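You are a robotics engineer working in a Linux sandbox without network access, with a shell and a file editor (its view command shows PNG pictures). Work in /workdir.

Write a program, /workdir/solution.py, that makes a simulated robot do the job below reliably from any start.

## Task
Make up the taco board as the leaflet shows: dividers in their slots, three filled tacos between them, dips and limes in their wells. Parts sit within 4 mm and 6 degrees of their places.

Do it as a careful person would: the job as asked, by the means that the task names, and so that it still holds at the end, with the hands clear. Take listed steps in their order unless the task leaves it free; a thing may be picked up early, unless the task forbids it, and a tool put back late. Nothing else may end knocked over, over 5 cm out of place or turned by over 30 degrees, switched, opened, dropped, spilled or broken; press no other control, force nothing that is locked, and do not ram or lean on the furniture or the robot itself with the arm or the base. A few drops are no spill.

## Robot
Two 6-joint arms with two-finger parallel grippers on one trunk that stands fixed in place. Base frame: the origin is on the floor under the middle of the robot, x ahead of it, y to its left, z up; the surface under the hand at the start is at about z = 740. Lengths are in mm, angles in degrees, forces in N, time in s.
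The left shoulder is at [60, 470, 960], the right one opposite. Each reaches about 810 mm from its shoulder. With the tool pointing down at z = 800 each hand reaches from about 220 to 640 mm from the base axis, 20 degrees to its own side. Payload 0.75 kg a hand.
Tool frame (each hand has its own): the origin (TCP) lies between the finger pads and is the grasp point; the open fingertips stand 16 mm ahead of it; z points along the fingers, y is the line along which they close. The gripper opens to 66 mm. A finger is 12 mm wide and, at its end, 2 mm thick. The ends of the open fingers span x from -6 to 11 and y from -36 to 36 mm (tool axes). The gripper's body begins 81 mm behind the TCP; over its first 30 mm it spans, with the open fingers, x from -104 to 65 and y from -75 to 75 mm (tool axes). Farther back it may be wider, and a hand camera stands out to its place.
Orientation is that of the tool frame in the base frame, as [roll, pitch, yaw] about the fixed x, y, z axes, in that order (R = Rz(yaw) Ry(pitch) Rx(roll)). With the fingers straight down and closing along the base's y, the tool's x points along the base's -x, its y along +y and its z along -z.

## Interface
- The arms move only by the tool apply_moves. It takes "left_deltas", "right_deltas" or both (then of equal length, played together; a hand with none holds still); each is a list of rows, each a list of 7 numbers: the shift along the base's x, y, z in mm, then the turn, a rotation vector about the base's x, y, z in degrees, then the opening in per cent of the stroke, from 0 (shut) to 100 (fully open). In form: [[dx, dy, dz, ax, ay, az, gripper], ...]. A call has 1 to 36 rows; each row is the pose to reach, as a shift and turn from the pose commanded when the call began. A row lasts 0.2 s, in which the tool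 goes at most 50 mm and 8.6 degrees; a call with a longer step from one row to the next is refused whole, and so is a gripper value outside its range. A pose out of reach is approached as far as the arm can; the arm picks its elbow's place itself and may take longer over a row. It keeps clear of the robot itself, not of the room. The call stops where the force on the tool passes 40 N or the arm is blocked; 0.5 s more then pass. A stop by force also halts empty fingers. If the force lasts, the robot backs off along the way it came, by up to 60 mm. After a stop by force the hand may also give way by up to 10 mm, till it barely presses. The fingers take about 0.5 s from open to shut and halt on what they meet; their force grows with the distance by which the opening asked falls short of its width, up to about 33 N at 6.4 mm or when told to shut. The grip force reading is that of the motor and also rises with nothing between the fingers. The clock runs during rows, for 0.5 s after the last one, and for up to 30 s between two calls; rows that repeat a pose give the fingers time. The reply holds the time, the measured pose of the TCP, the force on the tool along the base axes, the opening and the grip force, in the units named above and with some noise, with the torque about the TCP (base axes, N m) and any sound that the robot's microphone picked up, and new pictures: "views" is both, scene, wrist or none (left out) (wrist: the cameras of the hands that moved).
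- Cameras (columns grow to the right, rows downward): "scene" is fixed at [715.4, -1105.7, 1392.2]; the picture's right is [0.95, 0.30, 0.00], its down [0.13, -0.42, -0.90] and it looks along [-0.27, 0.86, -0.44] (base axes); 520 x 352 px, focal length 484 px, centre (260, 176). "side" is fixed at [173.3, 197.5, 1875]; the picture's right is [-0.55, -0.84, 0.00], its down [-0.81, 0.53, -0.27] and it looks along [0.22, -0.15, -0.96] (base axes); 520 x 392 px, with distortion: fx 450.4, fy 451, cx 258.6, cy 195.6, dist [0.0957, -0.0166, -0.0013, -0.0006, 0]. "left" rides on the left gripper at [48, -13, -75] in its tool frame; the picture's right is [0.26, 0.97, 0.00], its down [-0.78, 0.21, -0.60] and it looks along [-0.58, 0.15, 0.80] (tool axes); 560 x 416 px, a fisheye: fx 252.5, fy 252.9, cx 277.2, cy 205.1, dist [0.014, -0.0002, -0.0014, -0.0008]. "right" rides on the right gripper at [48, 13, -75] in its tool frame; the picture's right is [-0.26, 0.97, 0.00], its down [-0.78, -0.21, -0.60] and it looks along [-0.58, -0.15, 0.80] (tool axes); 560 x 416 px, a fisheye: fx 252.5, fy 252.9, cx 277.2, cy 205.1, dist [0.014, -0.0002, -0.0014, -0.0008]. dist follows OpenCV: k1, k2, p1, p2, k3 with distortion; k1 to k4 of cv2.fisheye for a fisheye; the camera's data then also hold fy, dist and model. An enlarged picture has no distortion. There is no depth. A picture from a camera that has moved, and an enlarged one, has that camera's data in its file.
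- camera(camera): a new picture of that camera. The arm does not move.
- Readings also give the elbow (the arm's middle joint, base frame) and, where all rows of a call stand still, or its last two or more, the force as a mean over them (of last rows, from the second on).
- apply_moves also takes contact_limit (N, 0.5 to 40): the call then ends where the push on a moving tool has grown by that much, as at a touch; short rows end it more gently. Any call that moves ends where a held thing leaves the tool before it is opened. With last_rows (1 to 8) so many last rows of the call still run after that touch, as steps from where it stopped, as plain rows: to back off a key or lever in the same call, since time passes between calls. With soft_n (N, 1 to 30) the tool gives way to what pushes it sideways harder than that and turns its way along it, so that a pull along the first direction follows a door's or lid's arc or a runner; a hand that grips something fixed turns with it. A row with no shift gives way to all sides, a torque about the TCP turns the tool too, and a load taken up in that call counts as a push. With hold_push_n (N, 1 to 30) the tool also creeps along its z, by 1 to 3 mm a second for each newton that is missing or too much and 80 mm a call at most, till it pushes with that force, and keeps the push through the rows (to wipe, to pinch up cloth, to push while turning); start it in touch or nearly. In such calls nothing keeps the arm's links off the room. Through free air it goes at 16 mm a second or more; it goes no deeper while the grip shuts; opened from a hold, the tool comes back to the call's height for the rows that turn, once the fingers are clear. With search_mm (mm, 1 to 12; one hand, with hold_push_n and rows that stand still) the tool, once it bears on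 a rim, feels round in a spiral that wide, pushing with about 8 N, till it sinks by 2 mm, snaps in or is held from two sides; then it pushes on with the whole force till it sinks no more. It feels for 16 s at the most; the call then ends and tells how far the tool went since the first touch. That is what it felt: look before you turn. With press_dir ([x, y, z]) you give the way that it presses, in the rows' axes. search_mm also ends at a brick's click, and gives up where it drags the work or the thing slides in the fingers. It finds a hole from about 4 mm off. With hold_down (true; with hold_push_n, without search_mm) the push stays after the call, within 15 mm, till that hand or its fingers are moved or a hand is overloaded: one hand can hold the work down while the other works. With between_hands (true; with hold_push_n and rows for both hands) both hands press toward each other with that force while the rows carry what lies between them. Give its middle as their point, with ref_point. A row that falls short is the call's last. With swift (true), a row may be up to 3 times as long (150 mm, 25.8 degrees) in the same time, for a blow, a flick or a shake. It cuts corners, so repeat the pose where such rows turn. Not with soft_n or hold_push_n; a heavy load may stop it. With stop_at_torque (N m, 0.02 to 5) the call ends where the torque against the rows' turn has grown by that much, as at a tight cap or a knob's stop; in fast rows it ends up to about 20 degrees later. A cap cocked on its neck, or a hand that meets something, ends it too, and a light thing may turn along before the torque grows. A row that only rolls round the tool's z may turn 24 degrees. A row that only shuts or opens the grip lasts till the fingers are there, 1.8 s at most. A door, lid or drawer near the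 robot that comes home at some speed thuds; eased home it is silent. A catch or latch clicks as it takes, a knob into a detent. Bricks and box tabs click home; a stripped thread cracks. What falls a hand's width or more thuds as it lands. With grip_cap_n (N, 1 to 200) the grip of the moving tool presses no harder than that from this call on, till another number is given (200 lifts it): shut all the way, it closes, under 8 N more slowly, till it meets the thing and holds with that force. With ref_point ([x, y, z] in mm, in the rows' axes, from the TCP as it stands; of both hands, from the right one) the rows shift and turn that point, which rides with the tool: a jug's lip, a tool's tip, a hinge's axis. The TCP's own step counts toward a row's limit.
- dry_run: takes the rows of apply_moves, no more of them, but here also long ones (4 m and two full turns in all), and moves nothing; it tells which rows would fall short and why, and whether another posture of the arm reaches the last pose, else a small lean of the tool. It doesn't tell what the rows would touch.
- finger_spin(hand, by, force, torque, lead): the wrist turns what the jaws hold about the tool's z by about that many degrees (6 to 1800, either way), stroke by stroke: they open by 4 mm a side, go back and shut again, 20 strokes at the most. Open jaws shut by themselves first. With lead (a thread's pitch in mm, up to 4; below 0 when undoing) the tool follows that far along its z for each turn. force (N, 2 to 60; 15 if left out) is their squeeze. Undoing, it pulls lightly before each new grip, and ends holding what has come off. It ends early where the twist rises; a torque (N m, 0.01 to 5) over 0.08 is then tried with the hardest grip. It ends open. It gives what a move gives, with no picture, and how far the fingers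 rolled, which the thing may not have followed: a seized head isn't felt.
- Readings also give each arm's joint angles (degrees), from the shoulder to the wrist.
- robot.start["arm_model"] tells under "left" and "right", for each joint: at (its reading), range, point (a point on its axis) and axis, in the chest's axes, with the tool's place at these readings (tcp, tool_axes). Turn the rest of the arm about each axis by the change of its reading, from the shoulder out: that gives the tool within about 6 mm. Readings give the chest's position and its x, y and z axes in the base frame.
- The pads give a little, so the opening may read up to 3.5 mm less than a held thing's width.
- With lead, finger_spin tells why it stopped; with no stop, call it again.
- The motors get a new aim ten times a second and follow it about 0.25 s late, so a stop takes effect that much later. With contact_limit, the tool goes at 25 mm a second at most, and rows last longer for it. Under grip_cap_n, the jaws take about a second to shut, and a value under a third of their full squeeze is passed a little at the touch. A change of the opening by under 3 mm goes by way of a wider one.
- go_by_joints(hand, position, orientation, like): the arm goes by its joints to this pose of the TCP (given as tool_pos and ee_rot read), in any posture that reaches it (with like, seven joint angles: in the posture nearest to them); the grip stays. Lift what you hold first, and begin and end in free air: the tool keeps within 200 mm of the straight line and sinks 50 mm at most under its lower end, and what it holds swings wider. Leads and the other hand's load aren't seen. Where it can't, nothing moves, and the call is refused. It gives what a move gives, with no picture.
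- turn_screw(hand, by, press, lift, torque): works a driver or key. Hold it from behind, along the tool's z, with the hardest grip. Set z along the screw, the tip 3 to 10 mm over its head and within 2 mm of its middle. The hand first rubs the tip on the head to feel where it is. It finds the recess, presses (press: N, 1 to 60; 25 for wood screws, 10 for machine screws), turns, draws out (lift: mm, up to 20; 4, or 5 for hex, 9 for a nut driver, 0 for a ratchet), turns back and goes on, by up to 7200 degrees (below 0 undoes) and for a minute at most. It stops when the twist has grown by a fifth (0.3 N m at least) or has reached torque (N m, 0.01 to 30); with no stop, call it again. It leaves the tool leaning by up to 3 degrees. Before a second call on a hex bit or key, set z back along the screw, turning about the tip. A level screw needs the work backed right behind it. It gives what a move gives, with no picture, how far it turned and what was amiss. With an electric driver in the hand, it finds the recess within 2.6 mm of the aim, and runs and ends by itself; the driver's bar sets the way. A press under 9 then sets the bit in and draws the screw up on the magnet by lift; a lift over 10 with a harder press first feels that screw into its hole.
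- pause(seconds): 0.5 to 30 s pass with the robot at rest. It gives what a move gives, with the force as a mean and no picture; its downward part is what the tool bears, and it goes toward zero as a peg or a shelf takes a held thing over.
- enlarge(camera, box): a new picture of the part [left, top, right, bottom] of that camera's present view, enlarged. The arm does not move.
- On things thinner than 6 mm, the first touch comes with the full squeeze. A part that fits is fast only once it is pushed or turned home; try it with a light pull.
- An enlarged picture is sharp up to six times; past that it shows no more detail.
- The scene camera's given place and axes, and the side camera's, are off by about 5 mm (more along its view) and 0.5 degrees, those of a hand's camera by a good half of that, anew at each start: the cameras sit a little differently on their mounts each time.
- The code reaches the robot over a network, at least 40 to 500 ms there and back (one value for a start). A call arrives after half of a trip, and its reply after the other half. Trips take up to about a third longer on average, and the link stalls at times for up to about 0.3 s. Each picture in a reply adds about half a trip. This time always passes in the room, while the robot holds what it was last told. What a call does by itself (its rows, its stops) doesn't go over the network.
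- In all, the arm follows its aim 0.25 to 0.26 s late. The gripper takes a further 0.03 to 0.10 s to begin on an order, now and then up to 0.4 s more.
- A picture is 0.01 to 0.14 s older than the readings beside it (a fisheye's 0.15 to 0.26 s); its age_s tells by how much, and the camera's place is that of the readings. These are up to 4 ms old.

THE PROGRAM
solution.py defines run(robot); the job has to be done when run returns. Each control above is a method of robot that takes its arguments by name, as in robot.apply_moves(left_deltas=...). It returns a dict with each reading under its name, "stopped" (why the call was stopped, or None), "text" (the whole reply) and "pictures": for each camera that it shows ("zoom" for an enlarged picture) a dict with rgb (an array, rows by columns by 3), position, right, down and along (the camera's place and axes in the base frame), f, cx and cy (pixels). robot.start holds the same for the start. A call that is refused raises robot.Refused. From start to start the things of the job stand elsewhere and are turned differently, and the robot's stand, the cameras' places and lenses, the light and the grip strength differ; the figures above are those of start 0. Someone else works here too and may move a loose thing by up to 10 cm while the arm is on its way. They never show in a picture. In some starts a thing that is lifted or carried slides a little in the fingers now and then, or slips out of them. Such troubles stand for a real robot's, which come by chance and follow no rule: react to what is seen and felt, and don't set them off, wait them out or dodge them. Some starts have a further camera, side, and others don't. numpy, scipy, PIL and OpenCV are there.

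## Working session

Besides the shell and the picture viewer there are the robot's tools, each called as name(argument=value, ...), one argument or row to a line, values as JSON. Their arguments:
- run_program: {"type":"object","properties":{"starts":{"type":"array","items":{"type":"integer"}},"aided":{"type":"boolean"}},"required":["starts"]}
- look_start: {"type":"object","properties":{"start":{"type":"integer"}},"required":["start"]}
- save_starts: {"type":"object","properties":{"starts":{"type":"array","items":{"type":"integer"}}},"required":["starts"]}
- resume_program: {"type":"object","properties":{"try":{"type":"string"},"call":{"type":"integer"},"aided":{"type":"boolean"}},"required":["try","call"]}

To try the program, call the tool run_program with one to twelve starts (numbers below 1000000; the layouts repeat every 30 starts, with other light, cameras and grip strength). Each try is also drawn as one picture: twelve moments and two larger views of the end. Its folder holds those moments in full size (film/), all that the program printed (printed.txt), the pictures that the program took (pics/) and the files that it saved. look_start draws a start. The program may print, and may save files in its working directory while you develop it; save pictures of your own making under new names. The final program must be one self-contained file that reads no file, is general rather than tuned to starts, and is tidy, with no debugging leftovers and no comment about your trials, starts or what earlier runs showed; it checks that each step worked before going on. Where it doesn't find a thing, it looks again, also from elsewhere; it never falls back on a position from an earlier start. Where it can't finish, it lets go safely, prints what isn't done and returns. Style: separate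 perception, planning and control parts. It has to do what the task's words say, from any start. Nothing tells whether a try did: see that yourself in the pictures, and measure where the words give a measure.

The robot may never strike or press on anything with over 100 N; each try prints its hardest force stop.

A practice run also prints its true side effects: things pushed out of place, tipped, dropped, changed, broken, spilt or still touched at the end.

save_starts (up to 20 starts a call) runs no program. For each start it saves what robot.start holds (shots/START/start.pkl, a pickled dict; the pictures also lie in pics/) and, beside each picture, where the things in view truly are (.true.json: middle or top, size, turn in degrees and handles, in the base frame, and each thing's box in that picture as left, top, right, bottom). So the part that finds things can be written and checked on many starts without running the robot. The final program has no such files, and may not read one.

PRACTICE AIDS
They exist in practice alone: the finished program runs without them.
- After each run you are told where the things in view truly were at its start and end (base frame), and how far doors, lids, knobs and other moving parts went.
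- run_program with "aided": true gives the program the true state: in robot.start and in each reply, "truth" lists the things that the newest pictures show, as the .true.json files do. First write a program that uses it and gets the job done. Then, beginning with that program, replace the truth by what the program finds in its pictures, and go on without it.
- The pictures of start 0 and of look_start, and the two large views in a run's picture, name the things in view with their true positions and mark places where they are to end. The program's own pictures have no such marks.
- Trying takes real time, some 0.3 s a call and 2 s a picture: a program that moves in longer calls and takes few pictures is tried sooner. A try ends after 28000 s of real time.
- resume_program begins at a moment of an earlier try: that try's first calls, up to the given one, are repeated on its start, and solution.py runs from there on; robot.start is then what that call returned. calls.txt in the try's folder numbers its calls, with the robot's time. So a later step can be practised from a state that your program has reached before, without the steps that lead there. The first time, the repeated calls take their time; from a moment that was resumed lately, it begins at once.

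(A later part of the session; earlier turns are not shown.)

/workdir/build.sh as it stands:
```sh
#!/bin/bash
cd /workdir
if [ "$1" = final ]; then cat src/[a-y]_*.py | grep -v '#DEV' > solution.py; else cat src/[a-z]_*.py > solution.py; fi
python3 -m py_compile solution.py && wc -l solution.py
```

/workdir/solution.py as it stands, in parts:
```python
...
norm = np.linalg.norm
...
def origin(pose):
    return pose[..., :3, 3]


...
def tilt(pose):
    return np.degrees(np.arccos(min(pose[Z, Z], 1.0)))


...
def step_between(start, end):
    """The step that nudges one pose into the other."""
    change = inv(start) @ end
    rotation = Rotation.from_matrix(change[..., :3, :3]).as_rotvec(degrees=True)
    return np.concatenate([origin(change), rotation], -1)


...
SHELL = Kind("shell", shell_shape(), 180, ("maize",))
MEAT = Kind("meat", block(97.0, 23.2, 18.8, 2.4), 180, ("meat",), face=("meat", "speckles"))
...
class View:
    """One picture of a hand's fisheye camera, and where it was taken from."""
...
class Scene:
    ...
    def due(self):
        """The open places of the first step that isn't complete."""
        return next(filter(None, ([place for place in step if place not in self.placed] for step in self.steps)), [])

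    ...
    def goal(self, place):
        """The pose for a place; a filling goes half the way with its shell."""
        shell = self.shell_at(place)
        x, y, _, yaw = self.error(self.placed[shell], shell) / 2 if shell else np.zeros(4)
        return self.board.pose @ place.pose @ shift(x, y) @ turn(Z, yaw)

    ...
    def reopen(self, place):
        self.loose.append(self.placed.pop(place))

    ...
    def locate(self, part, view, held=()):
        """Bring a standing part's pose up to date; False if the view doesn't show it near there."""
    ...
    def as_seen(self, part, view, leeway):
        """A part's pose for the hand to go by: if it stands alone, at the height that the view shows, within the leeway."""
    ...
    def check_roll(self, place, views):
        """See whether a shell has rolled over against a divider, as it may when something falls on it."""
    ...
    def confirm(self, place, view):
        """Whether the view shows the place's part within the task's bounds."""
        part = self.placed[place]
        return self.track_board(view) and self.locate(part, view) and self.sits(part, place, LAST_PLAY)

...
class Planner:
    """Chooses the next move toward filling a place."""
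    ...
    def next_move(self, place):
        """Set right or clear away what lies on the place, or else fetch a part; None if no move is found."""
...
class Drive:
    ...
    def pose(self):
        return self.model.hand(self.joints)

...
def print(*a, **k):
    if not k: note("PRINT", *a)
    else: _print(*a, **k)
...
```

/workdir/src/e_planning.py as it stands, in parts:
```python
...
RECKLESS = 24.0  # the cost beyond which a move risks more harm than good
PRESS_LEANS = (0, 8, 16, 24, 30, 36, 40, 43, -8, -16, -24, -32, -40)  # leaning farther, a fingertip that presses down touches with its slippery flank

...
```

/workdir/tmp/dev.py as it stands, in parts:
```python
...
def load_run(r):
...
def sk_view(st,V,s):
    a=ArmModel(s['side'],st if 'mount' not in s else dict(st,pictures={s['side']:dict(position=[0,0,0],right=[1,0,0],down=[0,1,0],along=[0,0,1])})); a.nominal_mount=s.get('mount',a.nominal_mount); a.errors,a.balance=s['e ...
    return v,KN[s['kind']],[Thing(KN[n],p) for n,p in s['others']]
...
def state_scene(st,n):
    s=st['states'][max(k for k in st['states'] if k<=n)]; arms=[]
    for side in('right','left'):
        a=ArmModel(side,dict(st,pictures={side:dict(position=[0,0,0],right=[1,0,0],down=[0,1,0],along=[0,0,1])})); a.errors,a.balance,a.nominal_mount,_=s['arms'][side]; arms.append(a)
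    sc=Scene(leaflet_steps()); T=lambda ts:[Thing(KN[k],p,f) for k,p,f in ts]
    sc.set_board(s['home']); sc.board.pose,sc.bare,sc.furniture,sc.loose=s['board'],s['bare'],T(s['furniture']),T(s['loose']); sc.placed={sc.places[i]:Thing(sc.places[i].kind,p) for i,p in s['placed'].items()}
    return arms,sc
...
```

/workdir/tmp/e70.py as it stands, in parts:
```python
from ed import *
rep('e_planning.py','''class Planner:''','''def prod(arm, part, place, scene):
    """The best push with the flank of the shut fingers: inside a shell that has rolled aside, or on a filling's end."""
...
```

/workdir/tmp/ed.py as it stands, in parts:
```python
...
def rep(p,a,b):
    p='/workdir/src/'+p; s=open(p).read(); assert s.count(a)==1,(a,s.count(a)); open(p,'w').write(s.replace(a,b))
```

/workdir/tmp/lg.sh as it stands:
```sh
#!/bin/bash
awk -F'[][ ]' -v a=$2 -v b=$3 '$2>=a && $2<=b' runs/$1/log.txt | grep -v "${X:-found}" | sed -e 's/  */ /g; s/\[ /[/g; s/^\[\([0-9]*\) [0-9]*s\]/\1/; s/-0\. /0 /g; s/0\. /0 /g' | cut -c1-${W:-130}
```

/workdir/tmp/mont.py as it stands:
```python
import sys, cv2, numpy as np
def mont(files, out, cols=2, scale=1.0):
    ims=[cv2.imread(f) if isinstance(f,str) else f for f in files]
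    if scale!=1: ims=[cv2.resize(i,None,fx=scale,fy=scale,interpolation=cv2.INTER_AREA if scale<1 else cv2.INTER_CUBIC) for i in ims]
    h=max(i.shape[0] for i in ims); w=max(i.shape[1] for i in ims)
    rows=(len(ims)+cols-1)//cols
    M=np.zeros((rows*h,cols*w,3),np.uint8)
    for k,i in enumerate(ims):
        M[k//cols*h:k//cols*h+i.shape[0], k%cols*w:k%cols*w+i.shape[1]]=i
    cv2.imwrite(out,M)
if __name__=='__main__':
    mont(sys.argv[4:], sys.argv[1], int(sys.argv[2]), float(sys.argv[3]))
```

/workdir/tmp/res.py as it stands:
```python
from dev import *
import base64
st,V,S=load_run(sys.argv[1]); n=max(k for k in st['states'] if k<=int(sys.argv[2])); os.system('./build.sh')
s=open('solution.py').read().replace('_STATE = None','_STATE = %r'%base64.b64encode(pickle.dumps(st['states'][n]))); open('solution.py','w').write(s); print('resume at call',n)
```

resume_program(
  try="040_start348",
  call=198,
)

```text
start 348: the program ran to its end; ended at 793 s after 16 calls; force stops 0; side effects: none; picture: runs/041_start348/film.png
truly, at the start (base frame, mm): taco board middle [468.0, 97.0, 752.0], turned -91.0 degrees; taco divider middle [359.0, 518.0, 766.0], turned -90.0 degrees; taco divider middle [359.0, 458.0, 766.0], turned -90.0 degrees; taco divider middle [369.0, 413.0, 766.0], turned 88.0 degrees; taco divider middle [367.0, 347.0, 766.0], turned 82.0 degrees; stand-up shell middle [519.0, 513.0, 774.0], turned -90.0 degrees; taco meat portion middle [547.0, -128.0, 754.0], turned -90.0 degrees; cheese stick middle [429.0, -128.0, 750.0], turned -90.0 degrees; tomato slice middle [302.0, -2.0, 746.0], turned 34.0 degrees; stand-up shell middle [519.0, 428.0, 774.0], turned -90.0 degrees; taco meat portion middle [651.0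, -214.0, 750.0], turned -164.0 degrees; cheese stick middle [384.0, -316.0, 750.0], turned -84.0 degrees; avocado slice middle [314.0, -229.0, 750.0], turned 70.0 degrees; stand-up shell middle [519.0, 343.0, 774.0], turned -90.0 degrees; taco meat portion middle [547.0, -240.0, 754.0], turned -90.0 degrees; cheese stick middle [429.0, -240.0, 750.0], turned -90.0 degrees
truly, at the end (base frame, mm): taco board middle [470.0, 95.0, 752.0], turned -91.0 degrees; taco divider middle [502.0, 95.0, 776.0], turned -90.0 degrees; taco divider middle [501.0, 26.0, 776.0], turned -91.0 degrees; taco divider middle [503.0, 163.0, 776.0], turned 89.0 degrees; taco divider middle [505.0, 231.0, 776.0], turned 89.0 degrees; stand-up shell middle [504.0, 196.0, 794.0], turned -91.0 degrees; taco meat portion middle [503.0, 197.0, 777.0], turned 90.0 degrees; cheese stick middle [429.0, -128.0, 750.0], turned -90.0 degrees; tomato slice middle [302.0, -2.0, 746.0], turned 34.0 degrees; stand-up shell middle [503.0, 132.0, 794.0], turned -91.0 degrees; taco meat portion middle [503.0, 131.0, 777.0], turned -91.0 degrees; cheese stick middle [384.0, -316.0, 750.0], turned -84.0 degrees; avocado slice middle [314.0, -229.0, 750.0], turned 70.0 degrees; stand-up shell middle [504.0, 58.0, 794.0], turned -90.0 degrees; taco meat portion middle [503.0, 58.0, 777.0], turned 90.0 degrees; cheese stick middle [429.0, -240.0, 750.0], turned -90.0 degrees
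```

```bash
cd /workdir; X='settle\|tray\|board board\|fallen\|gauged\|near' W=150 tmp/lg.sh '041_*348' 0 400 | head -50; python3 tmp/res.py '040_*336' 114
```

```text
198 move meat left prod-final 0.14 0.0 [483.1 62.7 767. ] [498.3 62.5 767. ] [0 0 -0.] [-62.4 1. 8.8]
199 #149 locate meat [1.1 -2.6 0 0 0 -1.3] 0.65 0.69 1.0
201 #151 locate shell [-0.3 0.3 -0.8 0 0 0 ] 0.57 0.41 1.0
202 touch [-0.1 0.3 0.3] way [19.7 0 0 ] 0.0
203 pressed [0 0.2 -1.9]
204 dragged [-0.9 0 -0.8] -2.67
205 dragged [1.2 -2. -1.4] -3.25
205 opened 0.0 [0 0 0.]
206 #153 locate shell [1.1 -0.5 -0.9 0 0 0.4] 0.59 0.47 0.96
206 #154 locate meat [1.3 -1.3 0.2 0 0 -1.4] 0.57 0.69 1.0
206 RESULT meat [1.1 -2.6 -0.3 0.5]
206 move meat left drag-final 0.48 0.0 [500.2 60 766.8] [499.3 62.5 766.8] [0 0 -8.] [6.3 0 20.9]
207 #155 locate meat [0.5 0.5 0 0 0 0.5] 0.62 0.33 1.0
209 #157 locate shell [-0.2 -0.3 -0.6 0 0 -0.2] 0.61 0.55 0.87
210 touch [0.8 -0.2 1.2] way [-1.5 2. 0 ] -0.0
211 pressed [1. -0.5 1.1]
212 dragged [-0.1 -0.4 0.9] 1.99
212 opened 0.8 [0 0 0.]
213 #159 locate shell [0.9 -0.6 -0.5 0 0 0 ] 0.59 0.51 0.9
213 #160 locate meat [0.9 -1.7 0.2 0 0 -0.3] 0.59 0.33 1.0
213 RESULT meat [0.6 -1.8 -0.6 0.7]
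214 end; wall 73.31 cpu 3.07
2494 solution.py
resume at call 113
```

```bash
cd /workdir; export OMP_NUM_THREADS=1; cat > tmp/t61.py <<'E'
from dev import *
def note(*a): print(*a)
import dev; dev.note=note
st,V,S=load_run('040_*336'); arms,sc=state_scene(st,114)
s=S[101]; v0,k,oth=sk_view(st,V,s); a=arms[1]
sc.loose=[p for p in sc.loose if not(p.kind is MEAT and norm(origin(p.pose)[:2]-[450,15])<20)]+[o for o in oth if o.kind is MEAT and norm(origin(o.pose)[:2]-[500,115])<20]
views=[View(a,V[n]['joints'],V[n]['opening'],V[n]['picture']) for n in (127,128,129,132)]
pl=min((p for p in sc.placed if p.kind is SHELL),key=lambda p:origin(sc.goal(p))[1])
print([sc.confirm(pl,v) for v in views[1:]])
sc.check_roll(pl,views); sc.reopen(pl)
m=Planner(arms,sc).next_move(sc.due()[0])
print(m.part.kind.name,m.arm.side,m.manner,round(m.cost,1),origin(m.part.pose),origin(m.goal),origin(m.part.pose@m.grasp),origin(m.goal@m.hold),tilt(m.part.pose@m.grasp))
p=m.part.pose; print(sc.locate(m.part,views[3]),step_between(p,m.part.pose)); print(step_between(m.part.pose,sc.as_seen(m.part,views[3],10)))
E
python3 tmp/t61.py; ./build.sh final; grep -n -i "dev\b\|note(\|sketch\|pickle\|open(\|start [0-9]\|trial\|earlier run" solution.py; python3 -m pyflakes solution.py 2>&1 | head; python3 -c "import solution"; awk 'length>135' solution.py | cut -c1-60; sed -n 1,40p solution.py
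```

```text
[np.False_, np.False_, False]
  roll [ -2.31 -14.17   6.23 -29.13   0.34  -0.56] 0.529259106951723 0.20897070692978506
shell left prod 0.1 [481.45 103.02 770.82] [483.65 117.2  764.59] [481.75 133.7  817.59] [482.01  99.19 817.59] 0.0
True [0.54 0.35 0.2  0.06 0.01 0.08]
[ 0.  0.  0.  0. -0. -0.]
2393 solution.py
1019:    def reopen(self, place):
2341:        self.scene.reopen(place)
python3.13: No module named pyflakes
PRESS_LEANS = (0, 8, 16, 24, 30, 36, 40, 43, -8, -16, -24, -
"""Make up the taco board as the leaflet shows.

Parts of this file: geometry, models of the things and the arms, perception,
planning, control, and the job itself.  Lengths are in mm and angles in degrees;
a pose is a 4 x 4 matrix in the robot's base frame.
"""
import itertools
from collections import Counter, defaultdict
from contextlib import suppress
from dataclasses import dataclass, field, replace
from functools import cache

import cv2
import numpy as np
from scipy.optimize import least_squares
from scipy.spatial import ConvexHull
from scipy.spatial.transform import Rotation

# =============================================================================
# Geometry
# =============================================================================

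X, Y, Z = range(3)
inv = np.linalg.inv
norm = np.linalg.norm


def shift(x=0.0, y=0.0, z=0.0):
    offset = np.stack(np.broadcast_arrays(x, y, z), -1)
    pose = np.tile(np.eye(4), offset.shape[:-1] + (1, 1))
    pose[..., :3, 3] = offset
    return pose


def turn(axis, degrees):
    angle, i, j = np.radians(degrees), (axis + 1) % 3, (axis + 2) % 3
    pose = np.tile(np.eye(4), np.shape(angle) + (1, 1))
    pose[..., i, i] = pose[..., j, j] = np.cos(angle)
    pose[..., j, i], pose[..., i, j] = np.sin(angle), -np.sin(angle)
    return pose
```

```bash
cd /workdir/tmp; python3 - <<'E'
from ed import *
rep('e_planning.py','''PRESS_LEANS = (0, 8, 16, 24, 30, 36, 40, 43, -8, -16, -24, -32, -40)  # leaning farther, a fingertip that presses down touches with its slippery flank''','''PRESS_LEANS = (0, 8, 16, 24, 30, 36, 40, 43, -8, -16, -24, -32, -40)  # farther, a fingertip presses with its slippery flank''')
E
cd ..; cp -r src tmp/src_042; ./build.sh final; python3 -c "import solution"; grep -n "#" solution.py | grep -v "# ====" | cut -c1-170
```

```text
2393 solution.py
20:# Geometry
95:# Models of the things
253:TURNABLE = (UPENDED_DIVIDER, LYING_DIVIDER, UPENDED_MEAT, UPTURNED_LIME)  # stood on its rim, the lime rolls upright
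304:# Model of an arm
307:# The hand frame lies between the fingertips: z points back to the wrist, x away
308:# from the hand's camera, y along the closing line.
313:# How far an arm may differ from its readings: joint zeros, place of the shoulder,
314:# place and turn of the hand's camera.
390:# Perception
395:# Typical colours of each material, from shaded to glaring, under a light that gives the board its colour.
676:    if kind.upright is DIVIDER:  # it has the table's colour, and differs from the table's grain and rim by its four sides
965:# How much nearer each kind looks than it is, as light colours spread into dark ones.
1081:        seen = match.convincing or part.kind.shape is CUP and unmoved and match.support > 0.22  # in shadow a cup is faint
1188:            others, lengthwise = self.things(part), 0.5 if part.kind is MEAT else 3.0  # the meat's ends hardly show
1215:# Planning
1245:GOES_ALONG = {MEAT: 0.4, CHEESE: 0.9, TOMATO: 1.0, AVOCADO: 1.0}  # the share of a filling's slide that the other layers make
1247:TABLE_MARGIN = 29.0  # how far before the trays a part's middle is still safe from the table's edge
1249:RECKLESS = 24.0  # the cost beyond which a move risks more harm than good
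1250:PRESS_LEANS = (0, 8, 16, 24, 30, 36, 40, 43, -8, -16, -24, -32, -40)  # farther, a fingertip presses with its slippery flank
1262:    grid([-22, 24], [-76, -57, -38, 38, 57, 76], [90]), grid([-22, 24], [-76, 76], [120]),  # rail
1263:    grid([-52], [-24, 0, 24], [86]), grid([-65], [-24, 0, 24], [98]),  # camera
1264:    grid([45, 80, 115], [-25, 0, 25], [114]), grid([128], [-25, 25], [140]),  # bracket
1265:    grid([-40, 40], [-40, 40], [165, 205, 250]),  # wrist
1346:    rolling = shift(-0.2 * twist * (kind.shape is SLICE))  # as a slice is squared, its round side rolls along the finger
1782:# Control
1931:    ROLL_BACK = 3.0  # a filling dropped from leaning fingers lands nearer to the wrist, by this times the lean's sine
2206:# The job
```

run_program(
  starts=[336,600,601,602,603,604,605,606,607,608,609],
)

```text
start 336: the program ran to its end; ended at 1340 s after 377 calls; force stops 0; side effects: none; picture: runs/042_start336/film.png
truly, at the start (base frame, mm): taco board middle [452.0, 150.0, 752.0], turned -89.0 degrees; taco divider middle [359.0, 568.0, 766.0], turned -90.0 degrees; taco divider middle [359.0, 508.0, 766.0], turned -90.0 degrees; taco divider middle [359.0, 448.0, 766.0], turned -90.0 degrees; taco divider middle [359.0, 388.0, 766.0], turned -90.0 degrees; stand-up shell middle [519.0, 563.0, 774.0], turned -90.0 degrees; taco meat portion middle [547.0, -78.0, 754.0], turned -90.0 degrees; cheese stick middle [429.0, -78.0, 750.0], turned -90.0 degrees; tomato slice middle [282.0, 231.0, 746.0], turned 107.0 degrees; stand-up shell middle [519.0, 478.0, 774.0], turned -90.0 degrees; taco meat portion middle [547.0, -134.0, 754.0], turned -90.0 degrees; cheese stick middle [429.0, -134.0, 750.0], turned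 -90.0 degrees; avocado slice middle [267.0, 79.0, 746.0], turned -19.0 degrees; stand-up shell middle [519.0, 393.0, 774.0], turned -90.0 degrees; taco meat portion middle [547.0, -190.0, 754.0], turned -90.0 degrees; cheese stick middle [429.0, -190.0, 750.0], turned -90.0 degrees
truly, at the end (base frame, mm): taco board middle [452.0, 150.0, 752.0], turned -89.0 degrees; taco divider middle [484.0, 286.0, 776.0], turned -90.0 degrees; taco divider middle [484.0, 218.0, 776.0], turned -89.0 degrees; taco divider middle [485.0, 150.0, 776.0], turned -89.0 degrees; taco divider middle [486.0, 82.0, 776.0], turned -89.0 degrees; stand-up shell middle [485.0, 185.0, 794.0], turned -89.0 degrees; taco meat portion middle [484.0, 115.0, 777.0], turned -90.0 degrees; cheese stick middle [483.0, 252.0, 793.0], turned -93.0 degrees; tomato slice middle [483.0, 252.0, 805.0], turned -88.0 degrees; stand-up shell middle [484.0, 252.0, 794.0], turned -88.0 degrees; taco meat portion middle [485.0, 185.0, 777.0], turned -89.0 degrees; cheese stick middle [485.0, 183.0, 793.0], turned -89.0 degrees; avocado slice middle [484.0, 184.0, 805.0], turned -89.0 degrees; stand-up shell middle [485.0, 116.0, 794.0], turned -90.0 degrees; taco meat portion middle [483.0, 251.0, 777.0], turned -88.0 degrees; cheese stick middle [486.0, 116.0, 793.0], turned -90.0 degrees
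Looking again: the meat is not where it was expected.
Looking again: the left arm was held up on its way.
Looking again: the salsa dip slipped out of the fingers.
The taco board is made up.

start 600: the program ran to its end; ended at 1194 s after 325 calls; force stops 0; side effects: none; picture: runs/042_start600/film.png
truly, at the start (base frame, mm): taco board middle [451.0, 94.0, 752.0], turned -89.0 degrees; taco divider middle [359.0, 518.0, 766.0], turned -90.0 degrees; taco divider middle [359.0, 458.0, 766.0], turned -90.0 degrees; taco divider middle [359.0, 398.0, 766.0], turned -90.0 degrees; taco divider middle [359.0, 338.0, 766.0], turned -90.0 degrees; stand-up shell middle [546.0, 505.0, 774.0], turned 86.0 degrees; taco meat portion middle [547.0, -128.0, 754.0], turned -90.0 degrees; cheese stick middle [310.0, 12.0, 746.0], turned 180.0 degrees; tomato slice middle [608.0, 63.0, 746.0], turned 175.0 degrees; stand-up shell middle [519.0, 428.0, 774.0], turned -90.0 degrees; taco meat portion middle [547.0, -184.0, 754.0], turned -90.0 degrees; cheese stick middle [381.0, -184.0, 750.0], turned 111.0 degrees; avocado slice middle [258.0, -74.0, 746.0], turned -9.0 degrees; stand-up shell middle [519.0, 343.0, 774.0], turned -90.0 degrees; taco meat portion middle [547.0, -240.0, 754.0], turned -90.0 degrees; cheese stick middle [406.0, -309.0, 750.0], turned 27.0 degrees
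truly, at the end (base frame, mm): taco board middle [452.0, 94.0, 752.0], turned -89.0 degrees; taco divider middle [483.0, 163.0, 776.0], turned -89.0 degrees; taco divider middle [481.0, 231.0, 776.0], turned -88.0 degrees; taco divider middle [484.0, 95.0, 776.0], turned -89.0 degrees; taco divider middle [487.0, 27.0, 776.0], turned -88.0 degrees; stand-up shell middle [482.0, 194.0, 794.0], turned 92.0 degrees; taco meat portion middle [481.0, 196.0, 777.0], turned 92.0 degrees; cheese stick middle [482.0, 195.0, 793.0], turned -88.0 degrees; tomato slice middle [486.0, 60.0, 805.0], turned -89.0 degrees; stand-up shell middle [484.0, 129.0, 794.0], turned -88.0 degrees; taco meat portion middle [484.0, 60.0, 777.0], turned -90.0 degrees; cheese stick middle [484.0, 129.0, 793.0], turned -88.0 degrees; avocado slice middle [484.0, 130.0, 805.0], turned -89.0 degrees; stand-up shell middle [485.0, 61.0, 794.0], turned -89.0 degrees; taco meat portion middle [484.0, 130.0, 777.0], turned -88.0 degrees; cheese stick middle [485.0, 61.0, 793.0], turned 92.0 degrees
Looking again: the avocado slice stands otherwise than expected.
Looking again: the lime is not where it was expected.
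Looking again: the lime is not where it was expected.
The taco board is made up.

start 601: the program ran to its end; ended at 1408 s after 387 calls; force stops 0; side effects: none; picture: runs/042_start601/film.png
truly, at the start (base frame, mm): taco board middle [388.0, 161.0, 752.0], turned -91.0 degrees; taco divider middle [309.0, 568.0, 766.0], turned -90.0 degrees; taco divider middle [318.0, 510.0, 766.0], turned 83.0 degrees; taco divider middle [309.0, 448.0, 766.0], turned -90.0 degrees; taco divider middle [309.0, 388.0, 766.0], turned -90.0 degrees; stand-up shell middle [311.0, 662.0, 770.0], turned 99.0 degrees; taco meat portion middle [553.0, 126.0, 750.0], turned 175.0 degrees; cheese stick middle [217.0, 18.0, 746.0], turned 147.0 degrees; tomato slice middle [239.0, 266.0, 746.0], turned 17.0 degrees; stand-up shell middle [469.0, 478.0, 774.0], turned -90.0 degrees; taco meat portion middle [497.0, -134.0, 754.0], turned -90.0 degrees; cheese stick middle [379.0, -134.0, 750.0], turned -90.0 degrees; avocado slice middle [284.0, -95.0, 750.0], turned -154.0 degrees; stand-up shell middle [469.0, 393.0, 774.0], turned -90.0 degrees; taco meat portion middle [535.0, -233.0, 754.0], turned -26.0 degrees; cheese stick middle [379.0, -190.0, 750.0], turned -90.0 degrees
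truly, at the end (base frame, mm): taco board middle [388.0, 161.0, 752.0], turned -91.0 degrees; taco divider middle [420.0, 92.0, 776.0], turned -91.0 degrees; taco divider middle [422.0, 159.0, 776.0], turned 89.0 degrees; taco divider middle [422.0, 228.0, 776.0], turned -91.0 degrees; taco divider middle [423.0, 296.0, 776.0], turned -91.0 degrees; stand-up shell middle [422.0, 127.0, 794.0], turned 90.0 degrees; taco meat portion middle [425.0, 262.0, 777.0], turned -94.0 degrees; cheese stick middle [424.0, 262.0, 793.0], turned -91.0 degrees; tomato slice middle [423.0, 263.0, 805.0], turned -93.0 degrees; stand-up shell middle [424.0, 262.0, 794.0], turned -93.0 degrees; taco meat portion middle [420.0, 127.0, 777.0], turned -91.0 degrees; cheese stick middle [421.0, 194.0, 793.0], turned 88.0 degrees; avocado slice middle [421.0, 195.0, 805.0], turned -91.0 degrees; stand-up shell middle [421.0, 194.0, 794.0], turned -91.0 degrees; taco meat portion middle [421.0, 196.0, 777.0], turned -91.0 degrees; cheese stick middle [421.0, 126.0, 793.0], turned -91.0 degrees
Looking again: the cheese slipped out of the fingers.
Looking again: the avocado slice stands otherwise than expected.
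Looking again: the tomato slice is not where it was expected.
Looking again: the salsa dip stands otherwise than expected.
The taco board is made up.

start 602: the program ran to its end; ended at 1354 s after 392 calls; force stops 0; side effects: none; picture: runs/042_start602/film.png
truly, at the start (base frame, mm): taco board middle [535.0, 106.0, 752.0], turned -91.0 degrees; taco divider middle [427.0, 501.0, 766.0], turned -74.0 degrees; taco divider middle [409.0, 458.0, 766.0], turned -90.0 degrees; taco divider middle [409.0, 398.0, 766.0], turned -90.0 degrees; taco divider middle [409.0, 338.0, 766.0], turned -90.0 degrees; stand-up shell middle [569.0, 513.0, 774.0], turned -90.0 degrees; taco meat portion middle [621.0, -135.0, 754.0], turned -92.0 degrees; cheese stick middle [479.0, -128.0, 750.0], turned -90.0 degrees; tomato slice middle [347.0, 98.0, 746.0], turned -149.0 degrees; stand-up shell middle [569.0, 428.0, 774.0], turned -90.0 degrees; taco meat portion middle [597.0, -184.0, 754.0], turned -90.0 degrees; cheese stick middle [460.0, -177.0, 750.0], turned 86.0 degrees; avocado slice middle [386.0, -209.0, 750.0], turned -176.0 degrees; stand-up shell middle [569.0, 343.0, 774.0], turned -90.0 degrees; taco meat portion middle [735.0, -248.0, 750.0], turned -172.0 degrees; cheese stick middle [479.0, -240.0, 750.0], turned -90.0 degrees
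truly, at the end (base frame, mm): taco board middle [536.0, 105.0, 752.0], turned -91.0 degrees; taco divider middle [569.0, 104.0, 776.0], turned 89.0 degrees; taco divider middle [568.0, 36.0, 776.0], turned 89.0 degrees; taco divider middle [572.0, 240.0, 776.0], turned -91.0 degrees; taco divider middle [570.0, 172.0, 776.0], turned -91.0 degrees; stand-up shell middle [572.0, 207.0, 794.0], turned -91.0 degrees; taco meat portion middle [568.0, 138.0, 777.0], turned 90.0 degrees; cheese stick middle [569.0, 73.0, 793.0], turned 93.0 degrees; tomato slice middle [571.0, 207.0, 805.0], turned -91.0 degrees; stand-up shell middle [569.0, 137.0, 794.0], turned -91.0 degrees; taco meat portion middle [571.0, 208.0, 777.0], turned 89.0 degrees; cheese stick middle [568.0, 140.0, 793.0], turned -91.0 degrees; avocado slice middle [567.0, 139.0, 805.0], turned -91.0 degrees; stand-up shell middle [569.0, 71.0, 794.0], turned -91.0 degrees; taco meat portion middle [567.0, 70.0, 777.0], turned -92.0 degrees; cheese stick middle [572.0, 207.0, 793.0], turned 91.0 degrees
The taco board is made up.

start 603: the program ran to its end; ended at 1343 s after 363 calls; force stops 0; side effects: none; picture: runs/042_start603/film.png
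truly, at the start (base frame, mm): taco board middle [413.0, 101.0, 752.0], turned -84.0 degrees; taco divider middle [341.0, 505.0, 766.0], turned 102.0 degrees; taco divider middle [309.0, 458.0, 766.0], turned -90.0 degrees; taco divider middle [333.0, 395.0, 766.0], turned 79.0 degrees; taco divider middle [309.0, 338.0, 766.0], turned -90.0 degrees; stand-up shell middle [469.0, 513.0, 774.0], turned -90.0 degrees; taco meat portion middle [656.0, -209.0, 750.0], turned -25.0 degrees; cheese stick middle [320.0, -124.0, 750.0], turned -100.0 degrees; tomato slice middle [236.0, 199.0, 746.0], turned -167.0 degrees; stand-up shell middle [469.0, 428.0, 774.0], turned -90.0 degrees; taco meat portion middle [525.0, -315.0, 754.0], turned 0.0 degrees; cheese stick middle [379.0, -184.0, 750.0], turned -90.0 degrees; avocado slice middle [404.0, -418.0, 746.0], turned 44.0 degrees; stand-up shell middle [446.0, 331.0, 774.0], turned -92.0 degrees; taco meat portion middle [497.0, -240.0, 754.0], turned -90.0 degrees; cheese stick middle [379.0, -240.0, 750.0], turned -90.0 degrees
truly, at the end (base frame, mm): taco board middle [413.0, 101.0, 752.0], turned -84.0 degrees; taco divider middle [439.0, 172.0, 776.0], turned 96.0 degrees; taco divider middle [446.0, 104.0, 776.0], turned -84.0 degrees; taco divider middle [432.0, 239.0, 776.0], turned 95.0 degrees; taco divider middle [452.0, 36.0, 776.0], turned -84.0 degrees; stand-up shell middle [436.0, 206.0, 794.0], turned -84.0 degrees; taco meat portion middle [448.0, 70.0, 777.0], turned -83.0 degrees; cheese stick middle [449.0, 71.0, 793.0], turned -83.0 degrees; tomato slice middle [449.0, 71.0, 805.0], turned -85.0 degrees; stand-up shell middle [442.0, 138.0, 794.0], turned -84.0 degrees; taco meat portion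 middle [442.0, 138.0, 777.0], turned -84.0 degrees; cheese stick middle [442.0, 140.0, 793.0], turned -85.0 degrees; avocado slice middle [442.0, 139.0, 805.0], turned -84.0 degrees; stand-up shell middle [449.0, 71.0, 794.0], turned -84.0 degrees; taco meat portion middle [436.0, 207.0, 777.0], turned 96.0 degrees; cheese stick middle [436.0, 206.0, 793.0], turned -84.0 degrees
Looking again: a shell is no longer in its place.
Looking again: the cheese is not where it was expected.
Looking again: the cheese is not where it was expected.
Looking again: the cheese on its side stands otherwise than expected.
The taco board is made up.

start 604: the program ran to its end; ended at 1264 s after 372 calls; force stops 0; side effects: none; picture: runs/042_start604/film.png
truly, at the start (base frame, mm): taco board middle [507.0, 212.0, 752.0], turned -90.0 degrees; taco divider middle [409.0, 618.0, 766.0], turned -90.0 degrees; taco divider middle [409.0, 558.0, 766.0], turned -90.0 degrees; taco divider middle [409.0, 498.0, 766.0], turned -90.0 degrees; taco divider middle [409.0, 438.0, 766.0], turned -90.0 degrees; stand-up shell middle [569.0, 613.0, 774.0], turned -90.0 degrees; taco meat portion middle [658.0, 62.0, 750.0], turned -179.0 degrees; cheese stick middle [479.0, -28.0, 750.0], turned -90.0 degrees; tomato slice middle [339.0, 144.0, 746.0], turned -168.0 degrees; stand-up shell middle [569.0, 528.0, 774.0], turned -90.0 degrees; taco meat portion middle [614.0, -40.0, 754.0], turned 61.0 degrees; cheese stick middle [479.0, -84.0, 750.0], turned -90.0 degrees; avocado slice middle [379.0, -84.0, 750.0], turned -90.0 degrees; stand-up shell middle [569.0, 443.0, 774.0], turned -90.0 degrees; taco meat portion middle [597.0, -140.0, 754.0], turned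 -90.0 degrees; cheese stick middle [479.0, -140.0, 750.0], turned -90.0 degrees
truly, at the end (base frame, mm): taco board middle [507.0, 212.0, 752.0], turned -90.0 degrees; taco divider middle [540.0, 143.0, 776.0], turned -90.0 degrees; taco divider middle [540.0, 211.0, 776.0], turned -90.0 degrees; taco divider middle [539.0, 279.0, 776.0], turned -90.0 degrees; taco divider middle [539.0, 347.0, 776.0], turned -90.0 degrees; stand-up shell middle [540.0, 180.0, 794.0], turned -89.0 degrees; taco meat portion middle [542.0, 179.0, 777.0], turned -89.0 degrees; cheese stick middle [541.0, 315.0, 793.0], turned -90.0 degrees; tomato slice middle [539.0, 315.0, 805.0], turned -91.0 degrees; stand-up shell middle [540.0, 246.0, 794.0], turned -90.0 degrees; taco meat portion middle [540.0, 246.0, 777.0], turned 90.0 degrees; cheese stick middle [540.0, 179.0, 793.0], turned -90.0 degrees; avocado slice middle [539.0, 247.0, 805.0], turned -89.0 degrees; stand-up shell middle [540.0, 314.0, 794.0], turned -89.0 degrees; taco meat portion middle [541.0, 313.0, 777.0], turned -90.0 degrees; cheese stick middle [540.0, 245.0, 793.0], turned -88.0 degrees
Looking again: the meat stands otherwise than expected.
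Looking again: the cheese stands otherwise than expected.
Looking again: the tomato slice stands otherwise than expected.
Looking again: the salsa dip stands otherwise than expected.
The taco board is made up.

start 605: the program ran to its end; ended at 1591 s after 414 calls; force stops 0; side effects: none; picture: runs/042_start605/film.png
truly, at the start (base frame, mm): taco board middle [505.0, 59.0, 752.0], turned -88.0 degrees; taco divider middle [409.0, 468.0, 766.0], turned -90.0 degrees; taco divider middle [409.0, 408.0, 766.0], turned -90.0 degrees; taco divider middle [434.0, 349.0, 766.0], turned -81.0 degrees; taco divider middle [409.0, 288.0, 766.0], turned -90.0 degrees; stand-up shell middle [569.0, 463.0, 774.0], turned -90.0 degrees; taco meat portion middle [758.0, -281.0, 750.0], turned 166.0 degrees; cheese stick middle [604.0, -187.0, 750.0], turned -114.0 degrees; tomato slice middle [368.0, -213.0, 750.0], turned 179.0 degrees; stand-up shell middle [569.0, 378.0, 774.0], turned -90.0 degrees; taco meat portion middle [442.0, -482.0, 750.0], turned 81.0 degrees; cheese stick middle [463.0, -203.0, 750.0], turned -23.0 degrees; avocado slice middle [335.0, 176.0, 746.0], turned -174.0 degrees; stand-up shell middle [561.0, 299.0, 774.0], turned -75.0 degrees; taco meat portion middle [597.0, -290.0, 754.0], turned -90.0 degrees; cheese stick middle [479.0, -290.0, 750.0], turned -90.0 degrees
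truly, at the end (base frame, mm): taco board middle [506.0, 59.0, 752.0], turned -89.0 degrees; taco divider middle [535.0, 195.0, 776.0], turned -88.0 degrees; taco divider middle [539.0, 59.0, 776.0], turned 91.0 degrees; taco divider middle [536.0, 127.0, 776.0], turned -89.0 degrees; taco divider middle [541.0, -9.0, 776.0], turned 91.0 degrees; stand-up shell middle [537.0, 161.0, 794.0], turned -88.0 degrees; taco meat portion middle [540.0, 26.0, 777.0], turned -89.0 degrees; cheese stick middle [539.0, 23.0, 793.0], turned -86.0 degrees; tomato slice middle [536.0, 162.0, 805.0], turned -89.0 degrees; stand-up shell middle [540.0, 26.0, 794.0], turned -89.0 degrees; taco meat portion middle [538.0, 92.0, 777.0], turned -88.0 degrees; cheese stick middle [539.0, 93.0, 793.0], turned 91.0 degrees; avocado slice middle [539.0, 94.0, 805.0], turned -88.0 degrees; stand-up shell middle [539.0, 93.0, 794.0], turned -88.0 degrees; taco meat portion middle [536.0, 162.0, 777.0], turned 91.0 degrees; cheese stick middle [535.0, 162.0, 793.0], turned 88.0 degrees
Looking again: the divider can't be placed as it is held.
Looking again: the meat stands otherwise than expected.
Looking again: a shell is no longer in its place.
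Looking again: the tomato slice stands otherwise than expected.
Looking again: the tomato slice stands otherwise than expected.
The taco board is made up.

start 606: the program ran to its end; ended at 1273 s after 343 calls; force stops 0; side effects: none; picture: runs/042_start606/film.png
truly, at the start (base frame, mm): taco board middle [452.0, 150.0, 752.0], turned -89.0 degrees; taco divider middle [359.0, 568.0, 766.0], turned -90.0 degrees; taco divider middle [359.0, 508.0, 766.0], turned -90.0 degrees; taco divider middle [359.0, 448.0, 766.0], turned -90.0 degrees; taco divider middle [359.0, 388.0, 766.0], turned -90.0 degrees; stand-up shell middle [519.0, 563.0, 774.0], turned -90.0 degrees; taco meat portion middle [547.0, -78.0, 754.0], turned -90.0 degrees; cheese stick middle [429.0, -78.0, 750.0], turned -90.0 degrees; tomato slice middle [282.0, 231.0, 746.0], turned 107.0 degrees; stand-up shell middle [519.0, 478.0, 774.0], turned -90.0 degrees; taco meat portion middle [547.0, -134.0, 754.0], turned -90.0 degrees; cheese stick middle [429.0, -134.0, 750.0], turned -90.0 degrees; avocado slice middle [267.0, 79.0, 746.0], turned -19.0 degrees; stand-up shell middle [519.0, 393.0, 774.0], turned -90.0 degrees; taco meat portion middle [547.0, -190.0, 754.0], turned -90.0 degrees; cheese stick middle [429.0, -190.0, 750.0], turned -90.0 degrees
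truly, at the end (base frame, mm): taco board middle [452.0, 149.0, 752.0], turned -89.0 degrees; taco divider middle [484.0, 217.0, 776.0], turned -90.0 degrees; taco divider middle [484.0, 285.0, 776.0], turned -89.0 degrees; taco divider middle [485.0, 150.0, 776.0], turned -89.0 degrees; taco divider middle [486.0, 81.0, 776.0], turned -89.0 degrees; stand-up shell middle [485.0, 184.0, 794.0], turned -89.0 degrees; taco meat portion middle [485.0, 115.0, 777.0], turned -89.0 degrees; cheese stick middle [485.0, 251.0, 793.0], turned -89.0 degrees; tomato slice middle [483.0, 251.0, 805.0], turned -89.0 degrees; stand-up shell middle [484.0, 251.0, 794.0], turned -89.0 degrees; taco meat portion middle [485.0, 184.0, 777.0], turned -89.0 degrees; cheese stick middle [486.0, 183.0, 793.0], turned -90.0 degrees; avocado slice middle [484.0, 184.0, 805.0], turned -90.0 degrees; stand-up shell middle [485.0, 115.0, 794.0], turned -89.0 degrees; taco meat portion middle [482.0, 250.0, 777.0], turned -89.0 degrees; cheese stick middle [484.0, 115.0, 793.0], turned -89.0 degrees
Looking again: the meat is not where it was expected.
Looking again: the cheese stands otherwise than expected.
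The taco board is made up.

start 607: the program ran to its end; ended at 1210 s after 342 calls; force stops 0; side effects: none; picture: runs/042_start607/film.png
truly, at the start (base frame, mm): taco board middle [399.0, 41.0, 752.0], turned -91.0 degrees; taco divider middle [295.0, 465.0, 766.0], turned -89.0 degrees; taco divider middle [285.0, 408.0, 766.0], turned -32.0 degrees; taco divider middle [298.0, 345.0, 766.0], turned -89.0 degrees; taco divider middle [299.0, 285.0, 766.0], turned -89.0 degrees; stand-up shell middle [340.0, 539.0, 770.0], turned 91.0 degrees; taco meat portion middle [503.0, -219.0, 754.0], turned 67.0 degrees; cheese stick middle [379.0, -178.0, 750.0], turned -90.0 degrees; tomato slice middle [267.0, -432.0, 746.0], turned 112.0 degrees; stand-up shell middle [424.0, 395.0, 774.0], turned 93.0 degrees; taco meat portion middle [618.0, -246.0, 750.0], turned -163.0 degrees; cheese stick middle [391.0, -241.0, 750.0], turned -42.0 degrees; avocado slice middle [279.0, -234.0, 750.0], turned -90.0 degrees; stand-up shell middle [459.0, 294.0, 774.0], turned -89.0 degrees; taco meat portion middle [552.0, 15.0, 750.0], turned -12.0 degrees; cheese stick middle [224.0, -87.0, 746.0], turned 133.0 degrees
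truly, at the end (base frame, mm): taco board middle [400.0, 41.0, 752.0], turned -92.0 degrees; taco divider middle [431.0, -28.0, 776.0], turned 88.0 degrees; taco divider middle [432.0, 40.0, 776.0], turned -92.0 degrees; taco divider middle [436.0, 175.0, 776.0], turned -92.0 degrees; taco divider middle [434.0, 108.0, 776.0], turned -92.0 degrees; stand-up shell middle [432.0, 6.0, 794.0], turned 89.0 degrees; taco meat portion middle [435.0, 142.0, 777.0], turned -92.0 degrees; cheese stick middle [433.0, 75.0, 793.0], turned -93.0 degrees; tomato slice middle [433.0, 6.0, 804.0], turned -92.0 degrees; stand-up shell middle [435.0, 143.0, 794.0], turned 88.0 degrees; taco meat portion middle [431.0, 6.0, 777.0], turned 90.0 degrees; cheese stick middle [432.0, 6.0, 793.0], turned -92.0 degrees; avocado slice middle [434.0, 75.0, 805.0], turned -92.0 degrees; stand-up shell middle [434.0, 75.0, 794.0], turned -91.0 degrees; taco meat portion middle [433.0, 76.0, 777.0], turned -91.0 degrees; cheese stick middle [437.0, 141.0, 793.0], turned -92.0 degrees
Looking again: the shell stands otherwise than expected.
The taco board is made up.

start 608: the program ran to its end; ended at 1139 s after 310 calls; force stops 0; side effects: none; picture: runs/042_start608/film.png
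truly, at the start (base frame, mm): taco board middle [410.0, 5.0, 752.0], turned -89.0 degrees; taco divider middle [299.0, 403.0, 766.0], turned 74.0 degrees; taco divider middle [309.0, 358.0, 766.0], turned -90.0 degrees; taco divider middle [309.0, 298.0, 766.0], turned -90.0 degrees; taco divider middle [323.0, 245.0, 766.0], turned 94.0 degrees; stand-up shell middle [469.0, 413.0, 774.0], turned -90.0 degrees; taco meat portion middle [502.0, -224.0, 754.0], turned -91.0 degrees; cheese stick middle [269.0, -300.0, 750.0], turned 163.0 degrees; tomato slice middle [260.0, 56.0, 746.0], turned -19.0 degrees; stand-up shell middle [469.0, 328.0, 774.0], turned -90.0 degrees; taco meat portion middle [502.0, -280.0, 754.0], turned -91.0 degrees; cheese stick middle [384.0, -278.0, 750.0], turned -91.0 degrees; avocado slice middle [245.0, -59.0, 746.0], turned -93.0 degrees; stand-up shell middle [469.0, 243.0, 774.0], turned -90.0 degrees; taco meat portion middle [501.0, -336.0, 754.0], turned -91.0 degrees; cheese stick middle [383.0, -334.0, 750.0], turned -91.0 degrees
truly, at the end (base frame, mm): taco board middle [410.0, 5.0, 752.0], turned -89.0 degrees; taco divider middle [441.0, 141.0, 776.0], turned 91.0 degrees; taco divider middle [442.0, 73.0, 776.0], turned -89.0 degrees; taco divider middle [443.0, -62.0, 776.0], turned -89.0 degrees; taco divider middle [443.0, 6.0, 776.0], turned 91.0 degrees; stand-up shell middle [440.0, 108.0, 794.0], turned -89.0 degrees; taco meat portion middle [441.0, 41.0, 777.0], turned -89.0 degrees; cheese stick middle [444.0, 40.0, 793.0], turned -90.0 degrees; tomato slice middle [441.0, 108.0, 805.0], turned -89.0 degrees; stand-up shell middle [443.0, 41.0, 794.0], turned -89.0 degrees; taco meat portion middle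 [446.0, -27.0, 777.0], turned -93.0 degrees; cheese stick middle [441.0, 108.0, 793.0], turned 94.0 degrees; avocado slice middle [442.0, 41.0, 805.0], turned -90.0 degrees; stand-up shell middle [444.0, -28.0, 794.0], turned -92.0 degrees; taco meat portion middle [441.0, 107.0, 777.0], turned 91.0 degrees; cheese stick middle [444.0, -29.0, 793.0], turned -89.0 degrees
The taco board is made up.

start 609: the program ran to its end; ended at 1634 s after 446 calls; force stops 0; side effects: none; picture: runs/042_start609/film.png
truly, at the start (base frame, mm): taco board middle [513.0, 43.0, 752.0], turned -92.0 degrees; taco divider middle [433.0, 468.0, 766.0], turned -145.0 degrees; taco divider middle [409.0, 408.0, 766.0], turned -90.0 degrees; taco divider middle [409.0, 348.0, 766.0], turned -90.0 degrees; taco divider middle [409.0, 288.0, 766.0], turned -90.0 degrees; stand-up shell middle [569.0, 463.0, 774.0], turned -90.0 degrees; taco meat portion middle [597.0, -178.0, 754.0], turned -90.0 degrees; cheese stick middle [497.0, -191.0, 750.0], turned -137.0 degrees; tomato slice middle [335.0, -99.0, 746.0], turned -24.0 degrees; stand-up shell middle [569.0, 378.0, 774.0], turned -90.0 degrees; taco meat portion middle [597.0, -234.0, 754.0], turned -90.0 degrees; cheese stick middle [388.0, -477.0, 746.0], turned -132.0 degrees; avocado slice middle [311.0, -289.0, 746.0], turned 7.0 degrees; stand-up shell middle [332.0, 124.0, 770.0], turned 19.0 degrees; taco meat portion middle [597.0, -290.0, 754.0], turned -90.0 degrees; cheese stick middle [479.0, -290.0, 750.0], turned -90.0 degrees
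truly, at the end (base frame, mm): taco board middle [515.0, 43.0, 752.0], turned -93.0 degrees; taco divider middle [547.0, 41.0, 776.0], turned -93.0 degrees; taco divider middle [544.0, -27.0, 776.0], turned 87.0 degrees; taco divider middle [551.0, 109.0, 776.0], turned -93.0 degrees; taco divider middle [554.0, 177.0, 776.0], turned -93.0 degrees; stand-up shell middle [554.0, 143.0, 794.0], turned -93.0 degrees; taco meat portion middle [548.0, 6.0, 777.0], turned -93.0 degrees; cheese stick middle [545.0, 7.0, 793.0], turned -93.0 degrees; tomato slice middle [547.0, 7.0, 805.0], turned -92.0 degrees; stand-up shell middle [549.0, 76.0, 794.0], turned -93.0 degrees; taco meat portion middle [550.0, 77.0, 777.0], turned 88.0 degrees; cheese stick middle [551.0, 75.0, 793.0], turned 88.0 degrees; avocado slice middle [549.0, 76.0, 805.0], turned -93.0 degrees; stand-up shell middle [548.0, 8.0, 794.0], turned 88.0 degrees; taco meat portion middle [552.0, 144.0, 777.0], turned 86.0 degrees; cheese stick middle [554.0, 141.0, 793.0], turned 87.0 degrees
Looking again: a shell is no longer in its place.
Looking again: the avocado slice stands otherwise than expected.
Looking again: the avocado slice stands otherwise than expected.
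The taco board is made up.
```

```bash
cd /workdir; ls runs/042_start600 runs/042_start600/film; ls runs/042_start600/pics | tail -8; head -c 600 runs/042_start600/printed.txt; grep -n -i "stop" runs/042_start336/calls.txt | cut -c1-250 | head; tail -3 runs/042_start336/calls.txt | cut -c1-200; sed -n 190,209p src/b_things.py
```

```text
runs/042_start600:
calls.txt
film
film.png
pics
printed.txt
solution.py

runs/042_start600/film:
00_0s.png
01_43s.png
02_72s.png
03_143s.png
04_209s.png
05_267s.png
06_378s.png
07_475s.png
08_660s.png
09_925s.png
10_1028s.png
11_1194s.png
373_left.json
373_left.png
374_left.json
374_left.png
375_left.json
375_left.png
376_left.json
376_left.png
Looking again: the avocado slice stands otherwise than expected.
Looking again: the lime is not where it was expected.
Looking again: the lime is not where it was expected.
The taco board is made up.
375 1329.3 s apply_moves
376 1334.7 s apply_moves
377 1340.0 s apply_moves
    pose: np.ndarray

    @property
    def sunk(self):
        return origin(self.pose)[Z] < BOARD_TOP


def leaflet_steps():
    """The leaflet's steps in their order; the places within a step may be filled in any order."""
    tacos = [(33.0, y) for y in (102.0, 34.0, -34.0)]

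    def step(kinds, spots, height):
        return [Place(kind, shift(*spot, BOARD_TOP + height)) for kind, spot in zip(kinds, spots)]

    return [step([DIVIDER] * 4, SLOTS, -WELL_DEPTH),
            step([SHELL] * 3, tacos, 0.0),
            step([MEAT] * 3, tacos, 2.9),
            step([CHEESE] * 3, tacos, 22.7),
            step([TOMATO, AVOCADO, TOMATO], tacos, 34.7),
            step([LIME, LIME, SALSA, CREAM], LIME_WELLS + DIP_WELLS, -WELL_DEPTH)]
```

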